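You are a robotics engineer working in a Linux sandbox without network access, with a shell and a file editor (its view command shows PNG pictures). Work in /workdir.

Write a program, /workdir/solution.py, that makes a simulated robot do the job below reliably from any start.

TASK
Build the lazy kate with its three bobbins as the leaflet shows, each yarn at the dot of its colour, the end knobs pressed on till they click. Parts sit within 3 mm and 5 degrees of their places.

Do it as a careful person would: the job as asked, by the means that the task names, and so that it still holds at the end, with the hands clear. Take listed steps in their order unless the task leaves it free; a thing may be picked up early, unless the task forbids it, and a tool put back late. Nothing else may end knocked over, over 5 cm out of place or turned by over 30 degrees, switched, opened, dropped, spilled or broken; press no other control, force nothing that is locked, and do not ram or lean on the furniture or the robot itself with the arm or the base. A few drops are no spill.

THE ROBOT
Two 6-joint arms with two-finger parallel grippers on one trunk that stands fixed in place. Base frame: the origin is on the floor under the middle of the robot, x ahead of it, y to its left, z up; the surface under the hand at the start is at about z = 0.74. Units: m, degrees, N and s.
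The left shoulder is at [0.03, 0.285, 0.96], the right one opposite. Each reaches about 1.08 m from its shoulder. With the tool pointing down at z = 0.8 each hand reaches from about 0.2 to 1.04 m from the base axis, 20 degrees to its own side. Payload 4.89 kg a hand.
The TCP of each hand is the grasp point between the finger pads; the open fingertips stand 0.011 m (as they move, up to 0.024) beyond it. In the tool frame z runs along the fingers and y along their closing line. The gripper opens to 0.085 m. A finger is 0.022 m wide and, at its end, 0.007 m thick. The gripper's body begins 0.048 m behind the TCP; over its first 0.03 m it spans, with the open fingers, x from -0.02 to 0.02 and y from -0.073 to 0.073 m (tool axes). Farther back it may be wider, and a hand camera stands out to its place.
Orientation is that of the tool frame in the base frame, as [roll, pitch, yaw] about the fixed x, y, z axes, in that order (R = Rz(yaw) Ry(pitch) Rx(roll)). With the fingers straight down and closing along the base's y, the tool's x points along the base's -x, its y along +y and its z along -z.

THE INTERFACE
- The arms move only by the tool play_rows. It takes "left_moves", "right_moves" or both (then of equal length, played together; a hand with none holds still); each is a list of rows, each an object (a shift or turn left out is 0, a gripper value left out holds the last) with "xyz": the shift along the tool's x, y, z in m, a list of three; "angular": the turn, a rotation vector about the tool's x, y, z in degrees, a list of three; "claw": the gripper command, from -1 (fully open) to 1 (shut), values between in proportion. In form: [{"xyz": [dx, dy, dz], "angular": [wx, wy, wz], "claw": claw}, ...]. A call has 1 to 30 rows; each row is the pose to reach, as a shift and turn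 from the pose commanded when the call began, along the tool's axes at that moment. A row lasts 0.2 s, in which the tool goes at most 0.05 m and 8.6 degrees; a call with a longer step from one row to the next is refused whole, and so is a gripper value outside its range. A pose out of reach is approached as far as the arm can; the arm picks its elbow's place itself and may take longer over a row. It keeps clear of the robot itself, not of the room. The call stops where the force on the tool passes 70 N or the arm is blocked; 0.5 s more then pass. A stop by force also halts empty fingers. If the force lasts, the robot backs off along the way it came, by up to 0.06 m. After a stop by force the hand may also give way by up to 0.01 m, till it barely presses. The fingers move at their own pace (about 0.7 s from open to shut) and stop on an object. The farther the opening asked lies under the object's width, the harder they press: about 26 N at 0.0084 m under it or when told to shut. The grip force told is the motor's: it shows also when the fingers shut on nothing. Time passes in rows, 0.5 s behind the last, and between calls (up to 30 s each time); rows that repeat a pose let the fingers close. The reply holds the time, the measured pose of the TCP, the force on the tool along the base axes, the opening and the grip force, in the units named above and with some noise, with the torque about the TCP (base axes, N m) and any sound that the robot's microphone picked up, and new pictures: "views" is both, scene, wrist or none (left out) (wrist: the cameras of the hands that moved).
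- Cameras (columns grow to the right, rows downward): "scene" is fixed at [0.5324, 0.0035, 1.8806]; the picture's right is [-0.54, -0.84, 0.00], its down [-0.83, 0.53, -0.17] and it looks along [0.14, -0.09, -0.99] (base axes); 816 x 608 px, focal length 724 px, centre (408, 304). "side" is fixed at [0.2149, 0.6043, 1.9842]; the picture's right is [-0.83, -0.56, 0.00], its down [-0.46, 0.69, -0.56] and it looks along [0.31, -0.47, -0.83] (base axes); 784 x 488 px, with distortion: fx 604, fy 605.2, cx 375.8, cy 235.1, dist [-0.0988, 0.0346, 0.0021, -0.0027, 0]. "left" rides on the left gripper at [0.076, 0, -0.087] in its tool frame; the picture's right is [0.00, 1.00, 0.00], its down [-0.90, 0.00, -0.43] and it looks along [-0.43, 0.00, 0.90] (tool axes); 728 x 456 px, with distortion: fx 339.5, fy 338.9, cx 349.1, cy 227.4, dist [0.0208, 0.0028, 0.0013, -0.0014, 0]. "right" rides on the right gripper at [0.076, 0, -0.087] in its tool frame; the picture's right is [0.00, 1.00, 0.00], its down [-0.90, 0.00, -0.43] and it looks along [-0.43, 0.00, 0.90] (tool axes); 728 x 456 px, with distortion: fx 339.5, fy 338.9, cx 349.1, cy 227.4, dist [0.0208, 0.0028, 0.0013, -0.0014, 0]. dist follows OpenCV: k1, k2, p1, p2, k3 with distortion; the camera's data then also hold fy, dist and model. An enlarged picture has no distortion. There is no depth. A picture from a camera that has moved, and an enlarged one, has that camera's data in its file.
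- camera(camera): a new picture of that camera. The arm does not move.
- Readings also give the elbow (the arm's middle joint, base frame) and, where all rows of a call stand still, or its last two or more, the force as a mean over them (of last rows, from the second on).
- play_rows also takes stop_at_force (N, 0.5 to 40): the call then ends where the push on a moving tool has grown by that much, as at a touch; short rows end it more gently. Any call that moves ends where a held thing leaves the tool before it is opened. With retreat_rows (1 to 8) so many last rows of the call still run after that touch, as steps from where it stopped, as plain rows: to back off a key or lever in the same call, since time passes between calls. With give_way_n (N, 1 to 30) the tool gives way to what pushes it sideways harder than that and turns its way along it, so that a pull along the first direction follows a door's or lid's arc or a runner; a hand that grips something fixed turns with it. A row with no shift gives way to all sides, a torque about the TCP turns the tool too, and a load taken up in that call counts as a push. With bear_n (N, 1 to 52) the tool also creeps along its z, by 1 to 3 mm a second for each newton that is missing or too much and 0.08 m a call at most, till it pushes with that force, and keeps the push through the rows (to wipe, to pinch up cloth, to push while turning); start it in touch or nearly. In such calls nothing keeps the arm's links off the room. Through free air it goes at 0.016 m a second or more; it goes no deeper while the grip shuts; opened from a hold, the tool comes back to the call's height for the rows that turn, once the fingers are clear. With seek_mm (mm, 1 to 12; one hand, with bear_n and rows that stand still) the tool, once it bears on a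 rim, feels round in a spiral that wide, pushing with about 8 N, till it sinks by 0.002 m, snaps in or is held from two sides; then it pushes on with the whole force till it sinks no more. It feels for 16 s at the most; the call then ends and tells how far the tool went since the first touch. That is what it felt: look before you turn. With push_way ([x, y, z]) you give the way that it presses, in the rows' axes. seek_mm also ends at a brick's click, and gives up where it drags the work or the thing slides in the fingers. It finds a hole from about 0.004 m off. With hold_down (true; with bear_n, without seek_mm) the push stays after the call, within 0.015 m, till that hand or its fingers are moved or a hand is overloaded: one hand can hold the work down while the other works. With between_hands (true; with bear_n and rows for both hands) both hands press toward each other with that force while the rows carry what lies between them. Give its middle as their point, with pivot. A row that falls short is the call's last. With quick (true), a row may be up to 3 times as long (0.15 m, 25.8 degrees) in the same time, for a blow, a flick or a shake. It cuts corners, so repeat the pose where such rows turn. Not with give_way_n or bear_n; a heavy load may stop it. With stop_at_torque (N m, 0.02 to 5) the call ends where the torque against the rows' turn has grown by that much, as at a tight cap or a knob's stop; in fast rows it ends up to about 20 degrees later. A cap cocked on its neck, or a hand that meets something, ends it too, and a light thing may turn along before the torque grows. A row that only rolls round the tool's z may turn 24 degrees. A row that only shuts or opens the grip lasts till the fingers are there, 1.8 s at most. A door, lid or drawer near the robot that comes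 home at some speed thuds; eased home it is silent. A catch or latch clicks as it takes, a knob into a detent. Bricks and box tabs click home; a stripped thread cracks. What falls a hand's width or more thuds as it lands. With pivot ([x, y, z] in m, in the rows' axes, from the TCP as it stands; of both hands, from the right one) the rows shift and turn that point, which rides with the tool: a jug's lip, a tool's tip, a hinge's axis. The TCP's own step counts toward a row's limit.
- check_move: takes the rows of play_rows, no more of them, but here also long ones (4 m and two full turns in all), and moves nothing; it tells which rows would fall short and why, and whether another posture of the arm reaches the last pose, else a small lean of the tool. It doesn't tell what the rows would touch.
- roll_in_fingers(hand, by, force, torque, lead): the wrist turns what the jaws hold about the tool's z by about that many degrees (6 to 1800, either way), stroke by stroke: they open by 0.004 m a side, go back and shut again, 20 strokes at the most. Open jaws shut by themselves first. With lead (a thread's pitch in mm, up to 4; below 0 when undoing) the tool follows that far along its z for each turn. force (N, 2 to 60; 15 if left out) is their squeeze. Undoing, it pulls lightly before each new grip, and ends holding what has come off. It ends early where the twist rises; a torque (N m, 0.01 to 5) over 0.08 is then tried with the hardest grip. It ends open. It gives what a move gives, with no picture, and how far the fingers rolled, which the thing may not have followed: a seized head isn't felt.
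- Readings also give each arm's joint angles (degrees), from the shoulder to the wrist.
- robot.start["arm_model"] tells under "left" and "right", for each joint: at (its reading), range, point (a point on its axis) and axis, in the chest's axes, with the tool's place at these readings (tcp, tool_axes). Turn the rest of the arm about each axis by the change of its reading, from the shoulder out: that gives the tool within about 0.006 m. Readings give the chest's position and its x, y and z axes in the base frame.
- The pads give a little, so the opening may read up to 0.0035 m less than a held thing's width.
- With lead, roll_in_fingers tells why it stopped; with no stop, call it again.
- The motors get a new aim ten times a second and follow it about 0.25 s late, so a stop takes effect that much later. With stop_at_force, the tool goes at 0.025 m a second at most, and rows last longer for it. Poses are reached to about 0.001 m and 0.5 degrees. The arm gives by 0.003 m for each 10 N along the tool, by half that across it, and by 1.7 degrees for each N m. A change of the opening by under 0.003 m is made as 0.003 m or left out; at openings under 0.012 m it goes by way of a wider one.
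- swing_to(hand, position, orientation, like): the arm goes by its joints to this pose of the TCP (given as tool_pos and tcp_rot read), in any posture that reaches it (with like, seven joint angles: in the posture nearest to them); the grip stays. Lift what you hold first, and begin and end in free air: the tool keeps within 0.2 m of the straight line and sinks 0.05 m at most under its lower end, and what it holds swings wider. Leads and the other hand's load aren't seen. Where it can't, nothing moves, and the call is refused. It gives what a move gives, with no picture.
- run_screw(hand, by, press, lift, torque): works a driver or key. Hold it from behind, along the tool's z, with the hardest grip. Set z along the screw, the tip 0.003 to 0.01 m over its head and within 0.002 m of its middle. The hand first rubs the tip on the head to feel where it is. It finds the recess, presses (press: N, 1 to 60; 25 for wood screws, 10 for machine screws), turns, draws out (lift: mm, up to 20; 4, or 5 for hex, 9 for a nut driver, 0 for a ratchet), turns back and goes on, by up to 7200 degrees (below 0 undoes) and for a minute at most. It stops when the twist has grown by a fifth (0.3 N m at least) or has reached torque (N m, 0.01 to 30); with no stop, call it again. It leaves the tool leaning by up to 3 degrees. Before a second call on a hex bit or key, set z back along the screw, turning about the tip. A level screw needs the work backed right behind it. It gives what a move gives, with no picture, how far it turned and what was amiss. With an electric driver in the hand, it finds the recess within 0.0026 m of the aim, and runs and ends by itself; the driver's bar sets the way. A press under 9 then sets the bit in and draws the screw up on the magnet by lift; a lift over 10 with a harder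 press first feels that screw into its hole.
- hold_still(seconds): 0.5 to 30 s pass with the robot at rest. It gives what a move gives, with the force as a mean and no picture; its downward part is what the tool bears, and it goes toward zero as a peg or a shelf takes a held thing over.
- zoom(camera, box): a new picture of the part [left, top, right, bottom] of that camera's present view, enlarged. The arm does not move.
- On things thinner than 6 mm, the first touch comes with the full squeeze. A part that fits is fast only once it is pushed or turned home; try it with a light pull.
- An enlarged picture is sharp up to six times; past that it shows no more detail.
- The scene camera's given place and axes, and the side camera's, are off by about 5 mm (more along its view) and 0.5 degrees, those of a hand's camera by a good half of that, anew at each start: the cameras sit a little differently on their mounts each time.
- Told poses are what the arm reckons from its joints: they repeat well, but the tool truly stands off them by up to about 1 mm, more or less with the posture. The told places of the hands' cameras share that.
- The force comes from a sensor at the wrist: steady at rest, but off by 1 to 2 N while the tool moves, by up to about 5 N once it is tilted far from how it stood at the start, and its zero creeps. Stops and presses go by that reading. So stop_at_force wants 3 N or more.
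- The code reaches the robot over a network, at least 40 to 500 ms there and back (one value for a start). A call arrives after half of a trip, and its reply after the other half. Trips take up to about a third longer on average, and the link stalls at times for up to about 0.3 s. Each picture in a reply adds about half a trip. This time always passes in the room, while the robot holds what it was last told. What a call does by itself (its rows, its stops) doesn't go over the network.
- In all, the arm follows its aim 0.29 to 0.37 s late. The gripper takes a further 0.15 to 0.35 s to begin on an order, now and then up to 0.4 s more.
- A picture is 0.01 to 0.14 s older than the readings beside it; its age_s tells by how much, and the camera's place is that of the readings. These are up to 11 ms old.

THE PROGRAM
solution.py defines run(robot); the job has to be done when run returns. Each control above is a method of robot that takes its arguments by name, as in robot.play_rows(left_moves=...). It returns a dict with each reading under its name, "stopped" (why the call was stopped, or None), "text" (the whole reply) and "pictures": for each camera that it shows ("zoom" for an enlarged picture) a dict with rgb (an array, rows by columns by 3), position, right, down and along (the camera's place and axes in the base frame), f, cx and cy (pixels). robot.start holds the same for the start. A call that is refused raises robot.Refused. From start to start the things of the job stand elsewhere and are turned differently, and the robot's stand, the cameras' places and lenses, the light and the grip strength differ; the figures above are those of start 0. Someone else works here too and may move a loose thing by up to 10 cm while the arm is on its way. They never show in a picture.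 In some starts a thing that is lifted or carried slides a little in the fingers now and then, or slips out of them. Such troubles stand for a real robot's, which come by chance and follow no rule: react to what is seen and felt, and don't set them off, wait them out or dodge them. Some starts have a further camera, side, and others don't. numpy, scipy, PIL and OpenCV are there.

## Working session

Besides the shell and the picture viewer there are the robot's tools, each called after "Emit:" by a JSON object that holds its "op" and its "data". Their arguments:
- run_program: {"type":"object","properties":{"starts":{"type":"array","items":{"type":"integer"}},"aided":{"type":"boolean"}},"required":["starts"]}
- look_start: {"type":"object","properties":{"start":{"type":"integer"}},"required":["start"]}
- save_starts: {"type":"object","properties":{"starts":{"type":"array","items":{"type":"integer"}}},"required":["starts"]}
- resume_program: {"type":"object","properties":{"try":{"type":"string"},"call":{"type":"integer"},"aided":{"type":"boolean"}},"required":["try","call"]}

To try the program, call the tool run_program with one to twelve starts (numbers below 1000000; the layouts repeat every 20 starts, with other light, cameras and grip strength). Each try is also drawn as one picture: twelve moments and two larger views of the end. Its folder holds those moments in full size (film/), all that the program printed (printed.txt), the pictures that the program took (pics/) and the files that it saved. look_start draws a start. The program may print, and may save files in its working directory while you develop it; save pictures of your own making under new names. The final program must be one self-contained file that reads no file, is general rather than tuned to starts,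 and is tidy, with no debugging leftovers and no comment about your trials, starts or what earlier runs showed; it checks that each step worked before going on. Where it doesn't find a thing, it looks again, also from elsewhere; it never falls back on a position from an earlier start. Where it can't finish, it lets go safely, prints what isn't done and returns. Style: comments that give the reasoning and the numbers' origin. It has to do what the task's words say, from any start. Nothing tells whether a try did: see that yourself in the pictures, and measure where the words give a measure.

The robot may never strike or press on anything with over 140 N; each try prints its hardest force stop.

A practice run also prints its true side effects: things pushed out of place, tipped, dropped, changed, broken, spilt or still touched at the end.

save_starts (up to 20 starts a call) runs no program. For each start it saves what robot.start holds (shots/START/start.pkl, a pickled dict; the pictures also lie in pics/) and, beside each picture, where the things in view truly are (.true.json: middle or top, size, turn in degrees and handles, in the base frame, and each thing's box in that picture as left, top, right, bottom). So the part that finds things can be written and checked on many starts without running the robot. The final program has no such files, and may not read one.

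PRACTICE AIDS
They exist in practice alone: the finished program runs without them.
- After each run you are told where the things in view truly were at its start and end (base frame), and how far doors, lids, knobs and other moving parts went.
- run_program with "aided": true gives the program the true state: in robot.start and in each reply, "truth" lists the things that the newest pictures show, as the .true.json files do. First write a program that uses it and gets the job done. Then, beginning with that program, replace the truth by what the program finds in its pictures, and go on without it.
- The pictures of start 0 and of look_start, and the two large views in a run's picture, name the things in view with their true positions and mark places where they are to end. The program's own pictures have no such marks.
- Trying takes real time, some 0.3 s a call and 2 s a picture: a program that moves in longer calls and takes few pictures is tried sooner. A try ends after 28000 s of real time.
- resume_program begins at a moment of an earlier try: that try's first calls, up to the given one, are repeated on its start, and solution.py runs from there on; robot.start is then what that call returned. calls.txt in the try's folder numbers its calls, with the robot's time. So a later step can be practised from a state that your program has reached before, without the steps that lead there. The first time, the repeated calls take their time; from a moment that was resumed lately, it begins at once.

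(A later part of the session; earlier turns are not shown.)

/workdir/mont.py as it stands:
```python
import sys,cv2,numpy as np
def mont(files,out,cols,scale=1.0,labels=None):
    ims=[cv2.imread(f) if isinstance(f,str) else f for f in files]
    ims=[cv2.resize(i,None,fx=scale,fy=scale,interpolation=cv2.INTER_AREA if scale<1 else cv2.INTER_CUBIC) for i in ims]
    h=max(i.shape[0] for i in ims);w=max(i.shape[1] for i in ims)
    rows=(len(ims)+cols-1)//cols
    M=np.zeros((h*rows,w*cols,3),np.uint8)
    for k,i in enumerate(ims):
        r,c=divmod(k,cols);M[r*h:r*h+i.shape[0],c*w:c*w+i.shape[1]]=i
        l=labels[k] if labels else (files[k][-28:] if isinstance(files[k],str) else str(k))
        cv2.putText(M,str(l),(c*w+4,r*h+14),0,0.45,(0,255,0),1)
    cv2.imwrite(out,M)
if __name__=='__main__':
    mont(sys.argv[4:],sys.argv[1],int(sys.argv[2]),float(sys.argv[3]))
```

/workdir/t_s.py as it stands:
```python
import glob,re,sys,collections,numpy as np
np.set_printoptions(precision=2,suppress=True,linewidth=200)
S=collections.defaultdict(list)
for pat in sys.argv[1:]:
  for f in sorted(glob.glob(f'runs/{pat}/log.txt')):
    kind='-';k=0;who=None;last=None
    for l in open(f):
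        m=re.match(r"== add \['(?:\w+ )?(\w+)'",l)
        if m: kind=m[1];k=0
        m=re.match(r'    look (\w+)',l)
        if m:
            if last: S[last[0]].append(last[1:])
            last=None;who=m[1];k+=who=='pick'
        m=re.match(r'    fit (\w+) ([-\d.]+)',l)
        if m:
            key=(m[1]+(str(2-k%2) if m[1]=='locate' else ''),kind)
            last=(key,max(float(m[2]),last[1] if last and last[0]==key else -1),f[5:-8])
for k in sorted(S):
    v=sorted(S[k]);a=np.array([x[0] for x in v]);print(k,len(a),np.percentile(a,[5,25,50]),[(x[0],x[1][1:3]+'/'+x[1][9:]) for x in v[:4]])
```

Emit:
{"op": "run_program", "data": {"starts": [220,221,223,226,228,229,230,233,235,237,238,239]}}

```text
start 220: the program ran to its end; ended at 625 s after 353 calls; force stops 0; side effects: none; picture: runs/032_start220/film.png
truly, at the start (base frame, m): lazy kate base middle [0.648, -0.033, 0.756], turned -127.0 degrees; steel rod middle [0.648, 0.243, 0.822], turned -98.0 degrees; brake washer middle [0.67, 0.291, 0.772], turned -98.0 degrees; grooved whorl middle [0.617, -0.29, 0.759], turned -87.0 degrees; wound core middle [0.796, -0.368, 0.787], turned -87.0 degrees; bobbin flange middle [0.693, -0.262, 0.757], turned -12.0 degrees; steel rod middle [0.703, 0.235, 0.822], turned -98.0 degrees; brake washer middle [0.74, 0.281, 0.772], turned -98.0 degrees; grooved whorl middle [0.622, -0.377, 0.759], turned -87.0 degrees; wound core middle [0.863, -0.439, 0.775], turned 108.0 degrees; bobbin flange middle [0.712, -0.358, 0.757], turned 138.0 degrees; steel rod middle [0.757, 0.227, 0.822], turned -98.0 degrees; brake washer middle [0.809, 0.271, 0.772], turned -98.0 degrees; grooved whorl middle [0.626, -0.464, 0.759], turned -87.0 degrees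; wound core middle [0.769, -0.256, 0.787], turned -138.0 degrees; bobbin flange middle [0.702, -0.475, 0.757], turned -77.0 degrees
truly, at the end (base frame, m): lazy kate base middle [0.648, -0.033, 0.756], turned -127.0 degrees; steel rod middle [0.711, 0.039, 0.827], turned -98.0 degrees; brake washer middle [0.711, 0.04, 0.777], turned -114.0 degrees; grooved whorl middle [0.711, 0.039, 0.789], turned -84.0 degrees; wound core middle [0.711, 0.04, 0.831], turned -86.0 degrees; bobbin flange middle [0.653, -0.036, 0.871], turned -12.0 degrees; steel rod middle [0.596, -0.112, 0.827], turned -98.0 degrees; brake washer middle [0.596, -0.112, 0.777], turned -108.0 degrees; grooved whorl middle [0.653, -0.036, 0.789], turned -85.0 degrees; wound core middle [0.653, -0.037, 0.831], turned 108.0 degrees; bobbin flange middle [0.711, 0.04, 0.871], turned 138.0 degrees; steel rod middle [0.653, -0.036, 0.827], turned -98.0 degrees; brake washer middle [0.653, -0.036, 0.777], turned -103.0 degrees; grooved whorl middle [0.596, -0.112, 0.789], turned -84.0 degrees; wound core middle [0.596, -0.112, 0.831], turned -137.0 degrees; bobbin flange middle [0.596, -0.113, 0.871], turned -76.0 degrees
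The lazy kate is built.

start 221: the program ran to its end; ended at 725 s after 376 calls; force stops 0; side effects: none; picture: runs/032_start221/film.png
truly, at the start (base frame, m): lazy kate base middle [0.636, 0.096, 0.756], turned -157.0 degrees; steel rod middle [0.588, 0.288, 0.822], turned -74.0 degrees; brake washer middle [0.589, 0.341, 0.772], turned -74.0 degrees; grooved whorl middle [0.573, -0.178, 0.759], turned -90.0 degrees; wound core middle [0.742, -0.245, 0.787], turned 14.0 degrees; bobbin flange middle [0.656, -0.148, 0.757], turned -81.0 degrees; steel rod middle [0.641, 0.302, 0.822], turned -74.0 degrees; brake washer middle [0.656, 0.36, 0.772], turned -74.0 degrees; grooved whorl middle [0.573, -0.265, 0.759], turned -90.0 degrees; wound core middle [0.847, -0.326, 0.761], turned 94.0 degrees; bobbin flange middle [0.66, -0.265, 0.757], turned -90.0 degrees; steel rod middle [0.694, 0.317, 0.822], turned -74.0 degrees; brake washer middle [0.724, 0.378, 0.772], turned -74.0 degrees; grooved whorl middle [0.551, -0.341, 0.759], turned -19.0 degrees; wound core middle [0.747, -0.178, 0.787], turned -90.0 degrees; bobbin flange middle [0.66, -0.352, 0.757], turned -90.0 degrees
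truly, at the end (base frame, m): lazy kate base middle [0.636, 0.096, 0.756], turned -157.0 degrees; steel rod middle [0.639, 0.091, 0.827], turned -74.0 degrees; brake washer middle [0.551, 0.053, 0.777], turned -60.0 degrees; grooved whorl middle [0.727, 0.128, 0.789], turned -150.0 degrees; wound core middle [0.726, 0.128, 0.831], turned -6.0 degrees; bobbin flange middle [0.639, 0.091, 0.871], turned -80.0 degrees; steel rod middle [0.552, 0.053, 0.827], turned -74.0 degrees; brake washer middle [0.726, 0.128, 0.777], turned -64.0 degrees; grooved whorl middle [0.639, 0.091, 0.789], turned -111.0 degrees; wound core middle [0.639, 0.091, 0.831], turned 135.0 degrees; bobbin flange middle [0.726, 0.128, 0.871], turned -150.0 degrees; steel rod middle [0.726, 0.128, 0.827], turned -74.0 degrees; brake washer middle [0.639, 0.091, 0.777], turned -65.0 degrees; grooved whorl middle [0.552, 0.053, 0.789], turned -8.0 degrees; wound core middle [0.552, 0.054, 0.831], turned -89.0 degrees; bobbin flange middle [0.552, 0.053, 0.871], turned -89.0 degrees
The lazy kate is built.

start 223: the program ran to its end; ended at 712 s after 363 calls; force stops 0; side effects: none; picture: runs/032_start223/film.png
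truly, at the start (base frame, m): lazy kate base middle [0.645, 0.006, 0.756], turned -143.0 degrees; steel rod middle [0.563, 0.209, 0.822], turned -89.0 degrees; brake washer middle [0.577, 0.26, 0.772], turned -89.0 degrees; grooved whorl middle [0.577, -0.198, 0.759], turned -138.0 degrees; wound core middle [0.74, -0.302, 0.787], turned -147.0 degrees; bobbin flange middle [0.66, -0.228, 0.757], turned -90.0 degrees; steel rod middle [0.618, 0.21, 0.822], turned -89.0 degrees; brake washer middle [0.647, 0.261, 0.772], turned -89.0 degrees; grooved whorl middle [0.573, -0.315, 0.759], turned -90.0 degrees; wound core middle [0.842, -0.367, 0.775], turned 3.0 degrees; bobbin flange middle [0.66, -0.315, 0.757], turned -90.0 degrees; steel rod middle [0.673, 0.211, 0.822], turned -89.0 degrees; brake washer middle [0.717, 0.262, 0.772], turned -89.0 degrees; grooved whorl middle [0.551, -0.431, 0.759], turned -33.0 degrees; wound core middle [0.748, -0.198, 0.787], turned 52.0 degrees; bobbin flange middle [0.66, -0.402, 0.757], turned -90.0 degrees
truly, at the end (base frame, m): lazy kate base middle [0.645, 0.006, 0.756], turned -143.0 degrees; steel rod middle [0.725, 0.058, 0.827], turned -90.0 degrees; brake washer middle [0.649, 0.001, 0.777], turned -90.0 degrees; grooved whorl middle [0.573, -0.055, 0.789], turned -131.0 degrees; wound core middle [0.725, 0.058, 0.831], turned -147.0 degrees; bobbin flange middle [0.726, 0.058, 0.871], turned -90.0 degrees; steel rod middle [0.573, -0.055, 0.827], turned -79.0 degrees; brake washer middle [0.572, -0.055, 0.777], turned -90.0 degrees; grooved whorl middle [0.649, 0.001, 0.789], turned -90.0 degrees; wound core middle [0.648, 0.001, 0.831], turned 3.0 degrees; bobbin flange middle [0.573, -0.055, 0.871],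 turned -90.0 degrees; steel rod middle [0.648, 0.001, 0.827], turned -78.0 degrees; brake washer middle [0.725, 0.058, 0.777], turned -118.0 degrees; grooved whorl middle [0.725, 0.058, 0.789], turned -35.0 degrees; wound core middle [0.572, -0.056, 0.831], turned 52.0 degrees; bobbin flange middle [0.649, 0.002, 0.871], turned -83.0 degrees
The lazy kate is built.

start 226: the program ran to its end; ended at 657 s after 378 calls; force stops 0; side effects: none; picture: runs/032_start226/film.png
truly, at the start (base frame, m): lazy kate base middle [0.742, -0.006, 0.756], turned -10.0 degrees; steel rod middle [0.668, 0.227, 0.822], turned -75.0 degrees; brake washer middle [0.669, 0.28, 0.772], turned -75.0 degrees; grooved whorl middle [0.674, -0.202, 0.759], turned -93.0 degrees; wound core middle [0.879, -0.351, 0.787], turned -76.0 degrees; bobbin flange middle [0.761, -0.222, 0.757], turned -93.0 degrees; steel rod middle [0.721, 0.241, 0.822], turned -75.0 degrees; brake washer middle [0.737, 0.298, 0.772], turned -75.0 degrees; grooved whorl middle [0.669, -0.289, 0.759], turned -93.0 degrees; wound core middle [0.94, -0.417, 0.76], turned 91.0 degrees; bobbin flange middle [0.756, -0.293, 0.757], turned -93.0 degrees; steel rod middle [0.774, 0.255, 0.822], turned -75.0 degrees; brake washer middle [0.805, 0.316, 0.772], turned -75.0 degrees; grooved whorl middle [0.632, -0.378, 0.759], turned -24.0 degrees; wound core middle [0.847, -0.211, 0.787], turned -93.0 degrees; bobbin flange middle [0.795, -0.417, 0.757], turned -26.0 degrees
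truly, at the end (base frame, m): lazy kate base middle [0.742, -0.006, 0.756], turned -10.0 degrees; steel rod middle [0.65, 0.017, 0.827], turned -75.0 degrees; brake washer middle [0.837, -0.016, 0.777], turned -66.0 degrees; grooved whorl middle [0.65, 0.017, 0.789], turned -95.0 degrees; wound core middle [0.65, 0.017, 0.831], turned -76.0 degrees; bobbin flange middle [0.744, 0.0, 0.871], turned -134.0 degrees; steel rod middle [0.837, -0.017, 0.827], turned -75.0 degrees; brake washer middle [0.65, 0.017, 0.777], turned -62.0 degrees; grooved whorl middle [0.743, 0.0, 0.789], turned -95.0 degrees; wound core middle [0.744, 0.0, 0.831], turned -104.0 degrees; bobbin flange middle [0.837, -0.017, 0.871], turned -93.0 degrees; steel rod middle [0.743, 0.0, 0.827], turned -75.0 degrees; brake washer middle [0.743, 0.0, 0.777], turned -68.0 degrees; grooved whorl middle [0.836, -0.017, 0.789], turned -21.0 degrees; wound core middle [0.837, -0.016, 0.831], turned -93.0 degrees; bobbin flange middle [0.65, 0.017, 0.871], turned -15.0 degrees
The lazy kate is built.

start 228: the program ran to its end; ended at 677 s after 392 calls; force stops 0; side effects: none; picture: runs/032_start228/film.png
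truly, at the start (base frame, m): lazy kate base middle [0.74, -0.062, 0.756], turned 106.0 degrees; steel rod middle [0.705, 0.152, 0.822], turned -88.0 degrees; brake washer middle [0.718, 0.203, 0.772], turned -88.0 degrees; grooved whorl middle [0.673, -0.278, 0.759], turned -90.0 degrees; wound core middle [0.847, -0.365, 0.787], turned -90.0 degrees; bobbin flange middle [0.76, -0.278, 0.757], turned -90.0 degrees; steel rod middle [0.76, 0.154, 0.822], turned -88.0 degrees; brake washer middle [0.788, 0.206, 0.772], turned -88.0 degrees; grooved whorl middle [0.673, -0.365, 0.759], turned -90.0 degrees; wound core middle [0.95, -0.448, 0.761], turned -94.0 degrees; bobbin flange middle [0.76, -0.365, 0.757], turned -90.0 degrees; steel rod middle [0.815, 0.156, 0.822], turned -88.0 degrees; brake washer middle [0.858, 0.208, 0.772], turned -88.0 degrees; grooved whorl middle [0.673, -0.452, 0.759], turned -90.0 degrees; wound core middle [0.83, -0.271, 0.787], turned 50.0 degrees; bobbin flange middle [0.776, -0.48, 0.757], turned 63.0 degrees
truly, at the end (base frame, m): lazy kate base middle [0.74, -0.062, 0.756], turned 106.0 degrees; steel rod middle [0.707, 0.028, 0.827], turned -88.0 degrees; brake washer middle [0.734, -0.063, 0.777], turned -87.0 degrees; grooved whorl middle [0.76, -0.155, 0.789], turned -90.0 degrees; wound core middle [0.76, -0.155, 0.831], turned -86.0 degrees; bobbin flange middle [0.76, -0.155, 0.871], turned -90.0 degrees; steel rod middle [0.734, -0.063, 0.827], turned -88.0 degrees; brake washer middle [0.76, -0.154, 0.777], turned 4.0 degrees; grooved whorl middle [0.734, -0.063, 0.789], turned -90.0 degrees; wound core middle [0.734, -0.063, 0.831], turned -105.0 degrees; bobbin flange middle [0.734, -0.064, 0.871], turned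 -89.0 degrees; steel rod middle [0.76, -0.154, 0.827], turned -88.0 degrees; brake washer middle [0.707, 0.028, 0.777], turned -87.0 degrees; grooved whorl middle [0.708, 0.028, 0.789], turned -90.0 degrees; wound core middle [0.707, 0.028, 0.831], turned 49.0 degrees; bobbin flange middle [0.707, 0.028, 0.871], turned 63.0 degrees
Setback: the red core is not where it was
The lazy kate is built.

start 229: the program ran to its end; ended at 692 s after 392 calls; force stops 0; side effects: none; picture: runs/032_start229/film.png
truly, at the start (base frame, m): lazy kate base middle [0.674, -0.031, 0.756], turned 156.0 degrees; steel rod middle [0.651, 0.197, 0.822], turned -81.0 degrees; brake washer middle [0.658, 0.249, 0.772], turned -81.0 degrees; grooved whorl middle [0.628, -0.277, 0.759], turned -91.0 degrees; wound core middle [0.785, -0.351, 0.787], turned 115.0 degrees; bobbin flange middle [0.715, -0.278, 0.757], turned -91.0 degrees; steel rod middle [0.705, 0.205, 0.822], turned -81.0 degrees; brake washer middle [0.727, 0.26, 0.772], turned -81.0 degrees; grooved whorl middle [0.627, -0.364, 0.759], turned -91.0 degrees; wound core middle [0.831, -0.48, 0.787], turned -35.0 degrees; bobbin flange middle [0.714, -0.365, 0.757], turned -91.0 degrees; steel rod middle [0.76, 0.214, 0.822], turned -81.0 degrees; brake washer middle [0.796, 0.271, 0.772], turned -81.0 degrees; grooved whorl middle [0.585, -0.474, 0.759], turned -178.0 degrees; wound core middle [0.765, -0.178, 0.761], turned 3.0 degrees; bobbin flange middle [0.713, -0.452, 0.757], turned -91.0 degrees
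truly, at the end (base frame, m): lazy kate base middle [0.674, -0.031, 0.756], turned 156.0 degrees; steel rod middle [0.585, 0.003, 0.827], turned -81.0 degrees; brake washer middle [0.585, 0.003, 0.777], turned -91.0 degrees; grooved whorl middle [0.758, -0.076, 0.789], turned -91.0 degrees; wound core middle [0.758, -0.076, 0.831], turned 115.0 degrees; bobbin flange middle [0.585, 0.003, 0.871], turned -90.0 degrees; steel rod middle [0.671, -0.036, 0.827], turned -81.0 degrees; brake washer middle [0.671, -0.036, 0.777], turned -76.0 degrees; grooved whorl middle [0.671, -0.036, 0.789], turned -91.0 degrees; wound core middle [0.672, -0.036, 0.831], turned -34.0 degrees; bobbin flange middle [0.758, -0.075, 0.871], turned -90.0 degrees; steel rod middle [0.758, -0.076, 0.827], turned -81.0 degrees; brake washer middle [0.758, -0.075, 0.777], turned -20.0 degrees; grooved whorl middle [0.585, 0.003, 0.789], turned -177.0 degrees; wound core middle [0.585, 0.003, 0.831], turned 78.0 degrees; bobbin flange middle [0.672, -0.036, 0.871], turned -90.0 degrees
Setback: the washer is not where it was
The lazy kate is built.

start 230: the program ran to its end; ended at 619 s after 356 calls; force stops 0; side effects: none; picture: runs/032_start230/film.png
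truly, at the start (base frame, m): lazy kate base middle [0.683, 0.108, 0.756], turned 155.0 degrees; steel rod middle [0.623, 0.298, 0.822], turned -79.0 degrees; brake washer middle [0.627, 0.35, 0.772], turned -79.0 degrees; grooved whorl middle [0.614, -0.137, 0.759], turned 134.0 degrees; wound core middle [0.797, -0.265, 0.787], turned -90.0 degrees; bobbin flange middle [0.71, -0.178, 0.757], turned -90.0 degrees; steel rod middle [0.677, 0.308, 0.822], turned -79.0 degrees; brake washer middle [0.696, 0.364, 0.772], turned -79.0 degrees; grooved whorl middle [0.623, -0.265, 0.759], turned -90.0 degrees; wound core middle [0.822, -0.374, 0.787], turned -128.0 degrees; bobbin flange middle [0.71, -0.265, 0.757], turned -90.0 degrees; steel rod middle [0.731, 0.319, 0.822], turned -79.0 degrees; brake washer middle [0.765, 0.378, 0.772], turned -79.0 degrees; grooved whorl middle [0.595, -0.346, 0.759], turned -29.0 degrees; wound core middle [0.797, -0.15, 0.787], turned -15.0 degrees; bobbin flange middle [0.71, -0.352, 0.757], turned -90.0 degrees
truly, at the end (base frame, m): lazy kate base middle [0.683, 0.108, 0.756], turned 155.0 degrees; steel rod middle [0.681, 0.102, 0.827], turned -80.0 degrees; brake washer middle [0.681, 0.102, 0.777], turned -78.0 degrees; grooved whorl middle [0.595, 0.143, 0.789], turned 138.0 degrees; wound core middle [0.767, 0.062, 0.831], turned 179.0 degrees; bobbin flange middle [0.767, 0.062, 0.871], turned -151.0 degrees; steel rod middle [0.595, 0.142, 0.827], turned -79.0 degrees; brake washer middle [0.594, 0.142, 0.777], turned -67.0 degrees; grooved whorl middle [0.68, 0.102, 0.789], turned -90.0 degrees; wound core middle [0.68, 0.102, 0.831], turned -128.0 degrees; bobbin flange middle [0.681, 0.102, 0.871], turned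 -89.0 degrees; steel rod middle [0.767, 0.062, 0.827], turned -79.0 degrees; brake washer middle [0.767, 0.062, 0.777], turned -74.0 degrees; grooved whorl middle [0.767, 0.062, 0.789], turned -89.0 degrees; wound core middle [0.595, 0.142, 0.831], turned -13.0 degrees; bobbin flange middle [0.595, 0.142, 0.871], turned -89.0 degrees
The lazy kate is built.

start 233: the program ran to its end; ended at 688 s after 376 calls; force stops 0; side effects: none; picture: runs/032_start233/film.png
truly, at the start (base frame, m): lazy kate base middle [0.625, -0.088, 0.756], turned -175.0 degrees; steel rod middle [0.596, 0.156, 0.822], turned -84.0 degrees; brake washer middle [0.605, 0.208, 0.772], turned -84.0 degrees; grooved whorl middle [0.581, -0.254, 0.759], turned 13.0 degrees; wound core middle [0.747, -0.365, 0.787], turned -90.0 degrees; bobbin flange middle [0.66, -0.278, 0.757], turned -90.0 degrees; steel rod middle [0.651, 0.162, 0.822], turned -84.0 degrees; brake washer middle [0.675, 0.216, 0.772], turned -84.0 degrees; grooved whorl middle [0.573, -0.365, 0.759], turned -90.0 degrees; wound core middle [0.831, -0.472, 0.775], turned 11.0 degrees; bobbin flange middle [0.66, -0.365, 0.757], turned -90.0 degrees; steel rod middle [0.705, 0.168, 0.822], turned -84.0 degrees; brake washer middle [0.745, 0.223, 0.772], turned -84.0 degrees; grooved whorl middle [0.551, -0.461, 0.759], turned -145.0 degrees; wound core middle [0.756, -0.164, 0.761], turned -178.0 degrees; bobbin flange middle [0.66, -0.452, 0.757], turned -90.0 degrees
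truly, at the end (base frame, m): lazy kate base middle [0.625, -0.088, 0.756], turned -175.0 degrees; steel rod middle [0.532, -0.102, 0.827], turned -84.0 degrees; brake washer middle [0.626, -0.094, 0.777], turned -80.0 degrees; grooved whorl middle [0.531, -0.101, 0.789], turned 1.0 degrees; wound core middle [0.721, -0.086, 0.831], turned -90.0 degrees; bobbin flange middle [0.721, -0.086, 0.871], turned -98.0 degrees; steel rod middle [0.626, -0.094, 0.827], turned -84.0 degrees; brake washer middle [0.721, -0.086, 0.777], turned -76.0 degrees; grooved whorl middle [0.626, -0.094, 0.789], turned -51.0 degrees; wound core middle [0.626, -0.094, 0.831], turned 13.0 degrees; bobbin flange middle [0.627, -0.094, 0.871], turned -90.0 degrees; steel rod middle [0.721, -0.086, 0.827], turned -84.0 degrees; brake washer middle [0.531, -0.101, 0.777], turned -72.0 degrees; grooved whorl middle [0.72, -0.086, 0.789], turned -139.0 degrees; wound core middle [0.532, -0.101, 0.831], turned -157.0 degrees; bobbin flange middle [0.532, -0.101, 0.871], turned -98.0 degrees
Setback: the whorl is not where it was
The lazy kate is built.

start 235: the program ran to its end; ended at 790 s after 371 calls; force stops 0; side effects: none; picture: runs/032_start235/film.png
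truly, at the start (base frame, m): lazy kate base middle [0.713, -0.066, 0.756], turned -39.0 degrees; steel rod middle [0.678, 0.147, 0.822], turned -84.0 degrees; brake washer middle [0.688, 0.2, 0.772], turned -84.0 degrees; grooved whorl middle [0.671, -0.291, 0.759], turned -87.0 degrees; wound core middle [0.871, -0.398, 0.787], turned 88.0 degrees; bobbin flange middle [0.772, -0.253, 0.757], turned -179.0 degrees; steel rod middle [0.733, 0.153, 0.822], turned -84.0 degrees; brake washer middle [0.757, 0.207, 0.772], turned -84.0 degrees; grooved whorl middle [0.676, -0.378, 0.759], turned -87.0 degrees; wound core middle [0.923, -0.464, 0.775], turned -149.0 degrees; bobbin flange middle [0.792, -0.372, 0.757], turned -31.0 degrees; steel rod middle [0.788, 0.159, 0.822], turned -84.0 degrees; brake washer middle [0.827, 0.215, 0.772], turned -84.0 degrees; grooved whorl middle [0.68, -0.465, 0.759], turned -87.0 degrees; wound core middle [0.845, -0.283, 0.787], turned -87.0 degrees; bobbin flange middle [0.767, -0.461, 0.757], turned -87.0 degrees
truly, at the end (base frame, m): lazy kate base middle [0.713, -0.066, 0.756], turned -39.0 degrees; steel rod middle [0.79, -0.121, 0.827], turned -83.0 degrees; brake washer middle [0.643, -0.001, 0.777], turned -79.0 degrees; grooved whorl middle [0.79, -0.122, 0.789], turned -86.0 degrees; wound core middle [0.643, -0.001, 0.831], turned 88.0 degrees; bobbin flange middle [0.79, -0.121, 0.871], turned -180.0 degrees; steel rod middle [0.717, -0.061, 0.827], turned -84.0 degrees; brake washer middle [0.717, -0.061, 0.777], turned -98.0 degrees; grooved whorl middle [0.717, -0.061, 0.789], turned -83.0 degrees; wound core middle [0.717, -0.061, 0.831], turned -148.0 degrees; bobbin flange middle [0.717, -0.061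, 0.871], turned -32.0 degrees; steel rod middle [0.643, -0.001, 0.827], turned -84.0 degrees; brake washer middle [0.79, -0.121, 0.777], turned 11.0 degrees; grooved whorl middle [0.643, -0.001, 0.789], turned -85.0 degrees; wound core middle [0.79, -0.121, 0.831], turned -88.0 degrees; bobbin flange middle [0.643, -0.001, 0.871], turned -87.0 degrees
Setback: the washer is not where it was
The lazy kate is built.

start 237: the program ran to its end; ended at 716 s after 388 calls; force stops 0; side effects: none; picture: runs/032_start237/film.png
truly, at the start (base frame, m): lazy kate base middle [0.756, 0.019, 0.756], turned 162.0 degrees; steel rod middle [0.645, 0.284, 0.822], turned -109.0 degrees; brake washer middle [0.675, 0.328, 0.772], turned -109.0 degrees; grooved whorl middle [0.669, -0.136, 0.759], turned -4.0 degrees; wound core middle [0.847, -0.288, 0.787], turned -33.0 degrees; bobbin flange middle [0.76, -0.178, 0.757], turned -90.0 degrees; steel rod middle [0.697, 0.267, 0.822], turned -109.0 degrees; brake washer middle [0.742, 0.306, 0.772], turned -109.0 degrees; grooved whorl middle [0.673, -0.265, 0.759], turned -90.0 degrees; wound core middle [0.946, -0.34, 0.775], turned -139.0 degrees; bobbin flange middle [0.76, -0.265, 0.757], turned -90.0 degrees; steel rod middle [0.749, 0.249, 0.822], turned -109.0 degrees; brake washer middle [0.808, 0.283, 0.772], turned -109.0 degrees; grooved whorl middle [0.661, -0.345, 0.759], turned -117.0 degrees; wound core middle [0.847, -0.178, 0.787], turned -90.0 degrees; bobbin flange middle [0.76, -0.352, 0.757], turned -90.0 degrees
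truly, at the end (base frame, m): lazy kate base middle [0.756, 0.019, 0.756], turned 162.0 degrees; steel rod middle [0.754, 0.014, 0.827], turned -109.0 degrees; brake washer middle [0.664, 0.044, 0.777], turned -108.0 degrees; grooved whorl middle [0.664, 0.044, 0.789], turned -6.0 degrees; wound core middle [0.844, -0.017, 0.831], turned -43.0 degrees; bobbin flange middle [0.844, -0.017, 0.871], turned -96.0 degrees; steel rod middle [0.664, 0.044, 0.827], turned -107.0 degrees; brake washer middle [0.844, -0.017, 0.777], turned -133.0 degrees; grooved whorl middle [0.844, -0.017, 0.789], turned 163.0 degrees; wound core middle [0.754, 0.013, 0.831], turned -138.0 degrees; bobbin flange middle [0.754, 0.014, 0.871], turned -90.0 degrees; steel rod middle [0.844, -0.017, 0.827], turned -110.0 degrees; brake washer middle [0.754, 0.014, 0.777], turned -126.0 degrees; grooved whorl middle [0.754, 0.014, 0.789], turned -116.0 degrees; wound core middle [0.664, 0.044, 0.831], turned -90.0 degrees; bobbin flange middle [0.664, 0.044, 0.871], turned -113.0 degrees
Setback: the red core has left the fingers
Setback: the flange has left the fingers
The lazy kate is built.

start 238: the program ran to its end; ended at 674 s after 392 calls; force stops 0; side effects: none; picture: runs/032_start238/film.png
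truly, at the start (base frame, m): lazy kate base middle [0.654, -0.068, 0.756], turned -174.0 degrees; steel rod middle [0.541, 0.307, 0.822], turned -116.0 degrees; brake washer middle [0.577, 0.346, 0.772], turned -116.0 degrees; grooved whorl middle [0.573, -0.226, 0.759], turned -90.0 degrees; wound core middle [0.747, -0.313, 0.787], turned -90.0 degrees; bobbin flange middle [0.66, -0.226, 0.757], turned -90.0 degrees; steel rod middle [0.59, 0.282, 0.822], turned -116.0 degrees; brake washer middle [0.639, 0.315, 0.772], turned -116.0 degrees; grooved whorl middle [0.573, -0.313, 0.759], turned -90.0 degrees; wound core middle [0.854, -0.377, 0.76], turned -86.0 degrees; bobbin flange middle [0.66, -0.313, 0.757], turned -90.0 degrees; steel rod middle [0.639, 0.258, 0.822], turned -116.0 degrees; brake washer middle [0.702, 0.284, 0.772], turned -116.0 degrees; grooved whorl middle [0.581, -0.423, 0.759], turned -176.0 degrees; wound core middle [0.747, -0.226, 0.787], turned -90.0 degrees; bobbin flange middle [0.661, -0.4, 0.757], turned -90.0 degrees
truly, at the end (base frame, m): lazy kate base middle [0.654, -0.068, 0.756], turned -174.0 degrees; steel rod middle [0.655, -0.074, 0.827], turned -117.0 degrees; brake washer middle [0.56, -0.084, 0.777], turned -97.0 degrees; grooved whorl middle [0.75, -0.065, 0.789], turned -91.0 degrees; wound core middle [0.75, -0.065, 0.831], turned -90.0 degrees; bobbin flange middle [0.75, -0.065, 0.871], turned -90.0 degrees; steel rod middle [0.561, -0.084, 0.827], turned -118.0 degrees; brake washer middle [0.749, -0.065, 0.777], turned -84.0 degrees; grooved whorl middle [0.655, -0.074, 0.789], turned -90.0 degrees; wound core middle [0.655, -0.074, 0.831], turned -165.0 degrees; bobbin flange middle [0.561, -0.084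, 0.871], turned -90.0 degrees; steel rod middle [0.75, -0.065, 0.827], turned -117.0 degrees; brake washer middle [0.655, -0.074, 0.777], turned -102.0 degrees; grooved whorl middle [0.561, -0.084, 0.789], turned -174.0 degrees; wound core middle [0.561, -0.084, 0.831], turned -90.0 degrees; bobbin flange middle [0.655, -0.075, 0.871], turned -90.0 degrees
The lazy kate is built.

start 239: the program ran to its end; ended at 699 s after 371 calls; force stops 0; side effects: none; picture: runs/032_start239/film.png
truly, at the start (base frame, m): lazy kate base middle [0.657, -0.083, 0.756], turned -39.0 degrees; steel rod middle [0.601, 0.147, 0.822], turned -88.0 degrees; brake washer middle [0.614, 0.199, 0.772], turned -88.0 degrees; grooved whorl middle [0.573, -0.278, 0.759], turned -90.0 degrees; wound core middle [0.747, -0.365, 0.787], turned -90.0 degrees; bobbin flange middle [0.676, -0.285, 0.757], turned -163.0 degrees; steel rod middle [0.656, 0.15, 0.822], turned -88.0 degrees; brake washer middle [0.684, 0.202, 0.772], turned -88.0 degrees; grooved whorl middle [0.573, -0.365, 0.759], turned -90.0 degrees; wound core middle [0.781, -0.484, 0.787], turned 138.0 degrees; bobbin flange middle [0.66, -0.365, 0.757], turned -90.0 degrees; steel rod middle [0.711, 0.152, 0.822], turned -88.0 degrees; brake washer middle [0.754, 0.205, 0.772], turned -88.0 degrees; grooved whorl middle [0.523, -0.466, 0.757], turned 144.0 degrees; wound core middle [0.747, -0.278, 0.787], turned -90.0 degrees; bobbin flange middle [0.66, -0.452, 0.757], turned -90.0 degrees
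truly, at the end (base frame, m): lazy kate base middle [0.657, -0.083, 0.756], turned -39.0 degrees; steel rod middle [0.587, -0.018, 0.827], turned -88.0 degrees; brake washer middle [0.661, -0.078, 0.777], turned -84.0 degrees; grooved whorl middle [0.587, -0.018, 0.789], turned -89.0 degrees; wound core middle [0.587, -0.018, 0.831], turned -89.0 degrees; bobbin flange middle [0.66, -0.078, 0.871], turned 177.0 degrees; steel rod middle [0.66, -0.078, 0.827], turned -87.0 degrees; brake washer middle [0.587, -0.018, 0.777], turned -66.0 degrees; grooved whorl middle [0.66, -0.078, 0.789], turned -90.0 degrees; wound core middle [0.66, -0.078, 0.831], turned 138.0 degrees; bobbin flange middle [0.734, -0.138, 0.871], turned -90.0 degrees; steel rod middle [0.734, -0.138, 0.827], turned -86.0 degrees; brake washer middle [0.734, -0.138, 0.777], turned -69.0 degrees; grooved whorl middle [0.734, -0.138, 0.789], turned 142.0 degrees; wound core middle [0.734, -0.138, 0.831], turned -90.0 degrees; bobbin flange middle [0.587, -0.017, 0.871], turned -90.0 degrees
Setback: the washer is not where it was
The lazy kate is built.
```

```bash
cd /workdir; cp -r src src_032; ls runs/032_start220/film; for s in 220 221 223 226 228 229 230 233 235 237 238 239; do f=runs/032_start$s/log.txt; echo "$s $(tail -1 $f) clicks $(grep -c 'heard.*\(snap\|click\)' $f) thuds $(grep -c 'thud' $f) lowers $(grep -c 'lower depth' $f)"; done; python t_s.py '032_*' | cut -c1-150; grep -h "heard" runs/032_start237/log.txt | cut -c1-330
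```

```text
00_0s.png
01_21s.png
02_59s.png
03_85s.png
04_109s.png
05_154s.png
06_195s.png
07_272s.png
08_341s.png
09_422s.png
10_586s.png
11_625s.png
220 RSS [['VmHWM:', '269800'], ['VmRSS:', '228976']] CPU 78.048844577 clicks 3 thuds 0 lowers 20
221 RSS [['VmHWM:', '270872'], ['VmRSS:', '229404']] CPU 86.568485845 clicks 3 thuds 0 lowers 20
223 RSS [['VmHWM:', '269148'], ['VmRSS:', '228320']] CPU 86.418129346 clicks 3 thuds 0 lowers 20
226 RSS [['VmHWM:', '270404'], ['VmRSS:', '228992']] CPU 95.640354137 clicks 3 thuds 0 lowers 20
228 RSS [['VmHWM:', '269788'], ['VmRSS:', '229156']] CPU 102.296653635 clicks 3 thuds 0 lowers 20
229 RSS [['VmHWM:', '270564'], ['VmRSS:', '140292']] CPU 81.614796356 clicks 3 thuds 0 lowers 21
230 RSS [['VmHWM:', '269940'], ['VmRSS:', '229160']] CPU 86.676273415 clicks 3 thuds 0 lowers 20
233 RSS [['VmHWM:', '270052'], ['VmRSS:', '229196']] CPU 95.39610575 clicks 3 thuds 0 lowers 20
235 RSS [['VmHWM:', '269768'], ['VmRSS:', '228956']] CPU 91.759962698 clicks 3 thuds 0 lowers 20
237 RSS [['VmHWM:', '269184'], ['VmRSS:', '228488']] CPU 104.01137054 clicks 3 thuds 1 lowers 20
238 RSS [['VmHWM:', '270632'], ['VmRSS:', '229148']] CPU 82.023842106 clicks 3 thuds 0 lowers 20
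239 RSS [['VmHWM:', '270068'], ['VmRSS:', '229192']] CPU 91.530347453 clicks 3 thuds 0 lowers 20
('calibrate', '-') 108 [0.61 0.63 0.65] [(0.57, '32/239'), (0.59, '32/221'), (0.6, '32/235'), (0.6, '32/238')]
('confirm', 'bar') 12 [0.33 0.39 0.42] [(0.32, '32/223'), (0.34, '32/239'), (0.37, '32/238'), (0.39, '32/228')]
('confirm', 'core') 40 [0.4  0.46 0.48] [(0.01, '32/237'), (0.02, '32/237'), (0.42, '32/221'), (0.44, '32/239')]
('confirm', 'flange') 38 [0.38 0.52 0.56] [(0.09, '32/237'), (0.12, '32/237'), (0.43, '32/228'), (0.44, '32/228')]
('confirm', 'knob') 24 [0.65 0.66 0.69] [(0.62, '32/239'), (0.65, '32/228'), (0.65, '32/239'), (0.66, '32/228')]
('confirm', 'rod') 36 [0.38 0.42 0.45] [(0.36, '32/238'), (0.37, '32/238'), (0.38, '32/223'), (0.38, '32/238')]
('confirm', 'washer') 39 [0.45 0.5  0.53] [(0.42, '32/239'), (0.44, '32/223'), (0.45, '32/239'), (0.46, '32/228')]
('confirm', 'whorl') 36 [0.39 0.43 0.46] [(0.33, '32/238'), (0.37, '32/239'), (0.39, '32/220'), (0.4, '32/220')]
('fitted', 'bar') 13 [0.53 0.56 0.6 ] [(0.52, '32/235'), (0.53, '32/226'), (0.55, '32/239'), (0.56, '32/233')]
('fitted', 'core') 36 [0.46 0.5  0.53] [(0.44, '32/229'), (0.44, '32/233'), (0.46, '32/221'), (0.46, '32/237')]
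('fitted', 'flange') 36 [0.46 0.5  0.53] [(0.4, '32/221'), (0.41, '32/221'), (0.48, '32/235'), (0.48, '32/237')]
('fitted', 'knob') 36 [0.55 0.59 0.61] [(0.5, '32/226'), (0.53, '32/238'), (0.55, '32/229'), (0.55, '32/239')]
('fitted', 'washer') 36 [0.49 0.55 0.58] [(0.44, '32/237'), (0.48, '32/237'), (0.49, '32/238'), (0.5, '32/226')]
('fitted', 'whorl') 36 [0.51 0.54 0.57] [(0.48, '32/221'), (0.49, '32/221'), (0.51, '32/226'), (0.52, '32/230')]
('gauge_rod', 'rod') 36 [0.34 0.41 0.46] [(0.3, '32/230'), (0.32, '32/223'), (0.35, '32/229'), (0.35, '32/238')]
('locate1', 'bar') 12 [0.75 0.77 0.78] [(0.74, '32/239'), (0.75, '32/238'), (0.76, '32/235'), (0.77, '32/226')]
('locate1', 'core') 48 [0.41 0.58 0.63] [(0.37, '32/229'), (0.38, '32/226'), (0.41, '32/228'), (0.41, '32/238')]
('locate1', 'flange') 37 [0.63 0.64 0.66] [(0.61, '32/221'), (0.63, '32/229'), (0.63, '32/238'), (0.64, '32/226')]
('locate1', 'knob') 36 [0.73 0.74 0.75] [(0.73, '32/221'), (0.73, '32/235'), (0.73, '32/238'), (0.74, '32/221')]
('locate1', 'rod') 36 [0.46 0.48 0.5 ] [(0.41, '32/239'), (0.46, '32/228'), (0.46, '32/233'), (0.46, '32/238')]
('locate1', 'washer') 39 [0.58 0.6  0.63] [(0.56, '32/230'), (0.58, '32/228'), (0.58, '32/230'), (0.58, '32/238')]
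('locate1', 'whorl') 37 [0.53 0.58 0.59] [(0.44, '32/239'), (0.53, '32/239'), (0.53, '32/239'), (0.57, '32/220')]
('locate2', 'bar') 12 [0.64 0.67 0.71] [(0.63, '32/239'), (0.64, '32/235'), (0.65, '32/228'), (0.68, '32/238')]
('locate2', 'core') 48 [0.36 0.51 0.56] [(-0.01, '32/228'), (0.34, '32/229'), (0.36, '32/226'), (0.36, '32/228')]
('locate2', 'flange') 37 [0.58 0.62 0.64] [(0.5, '32/233'), (0.54, '32/238'), (0.59, '32/228'), (0.59, '32/228')]
('locate2', 'knob') 36 [0.49 0.64 0.66] [(0.39, '32/239'), (0.41, '32/226'), (0.52, '32/229'), (0.53, '32/238')]
('locate2', 'washer') 39 [0.05 0.54 0.6 ] [(0.01, '32/239'), (0.03, '32/229'), (0.05, '32/235'), (0.39, '32/238')]
('locate2', 'whorl') 37 [0.52 0.56 0.58] [(-0.0, '32/233'), (0.5, '32/228'), (0.52, '32/239'), (0.53, '32/238')]
('prepare', '-') 12 [0.63 0.65 0.65] [(0.62, '32/226'), (0.63, '32/229'), (0.63, '32/239'), (0.65, '32/223')]
('sight_base', 'rod') 36 [0.57 0.62 0.63] [(0.57, '32/226'), (0.57, '32/238'), (0.57, '32/238'), (0.58, '32/238')]
('sight_tip', 'bar') 52 [0.36 0.4  0.47] [(0.32, '32/239'), (0.35, '32/226'), (0.36, '32/228'), (0.36, '32/238')]
('sight_tip', 'core') 36 [0.42 0.46 0.5 ] [(0.4, '32/226'), (0.41, '32/237'), (0.42, '32/221'), (0.42, '32/235')]
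('sight_tip', 'flange') 36 [0.45 0.5  0.54] [(0.43, '32/226'), (0.43, '32/237'), (0.45, '32/221'), (0.45, '32/223')]
('sight_tip', 'knob') 36 [0.38 0.5  0.52] [(0.33, '32/239'), (0.37, '32/226'), (0.38, '32/229'), (0.38, '32/237')]
('sight_tip', 'washer') 36 [0.39 0.43 0.48] [(0.34, '32/229'), (0.37, '32/226'), (0.39, '32/238'), (0.41, '32/223')]
('sight_tip', 'whorl') 36 [0.39 0.44 0.48] [(0.38, '32/221'), (0.38, '32/238'), (0.39, '32/226'), (0.4, '32/230')]
   r 514.3 fly [0.6981 0.0432 0.9542] e [  31.9 -207.     6.4] [-0.1 -0.   0.1] F [-0.3, -0.1, -0.6] w 0.0137 {'opening': None} ['heard: thud', 'stopped in row 12 (right hand): the held thing left the tool; the commanded pose is now the measured one']
   l 638.5 press [ 0.8468 -0.0171  0.9035] e [ 0.7 -1.  34.6] [-0.2 -0.5 -0. ] F [-1.1, 1.4, 2.8] w 0.0 {'stop_at_force': 34} ['heard: snap', "stopped in row 23 (left hand): the force on the tool changed by as much as was asked; the commanded pose now lies on the row's line, as far along as the tool go"]
   l 673.8 press [0.7529 0.0152 0.9014] e [ 2.5 -0.7 34.8] [-0.3 -0.7  0.1] F [-1.4, 0.8, 4.1] w 0.0 {'stop_at_force': 34} ['heard: snap', "stopped in row 21 (left hand): the force on the tool changed by as much as was asked; the commanded pose now lies on the row's line, as far along as the tool go"]
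   l 710.4 press [0.663  0.0453 0.9014] e [ 1.1 -0.6 34.9] [-0.3 -0.4 -0.1] F [-0.7, 0.6, 3.2] w 0.0 {'stop_at_force': 34} ['heard: snap', "stopped in row 19 (left hand): the force on the tool changed by as much as was asked; the commanded pose now lies on the row's line, as far along as the tool go"]
```

```bash
cd /workdir; python - <<'E'
from mont import *
import glob
fs=[sorted(glob.glob(f'runs/032_start{s}/film/*.png'))[-1] for s in (220,221,223,226,228,229,230,233,235,237,238,239)]
print(cv2.imread(fs[0]).shape, cv2.imread('runs/032_start220/film.png').shape)
ims=[]
for s in (220,221,223,226,228,229,230,233,235,237,238,239):
    im=cv2.imread(f'runs/032_start{s}/film.png');h,w=im.shape[:2];ims.append(im)
mont(fs,'m1.png',4,0.6)
E
```

```text
(400, 640, 3) (1000, 1280, 3)
```

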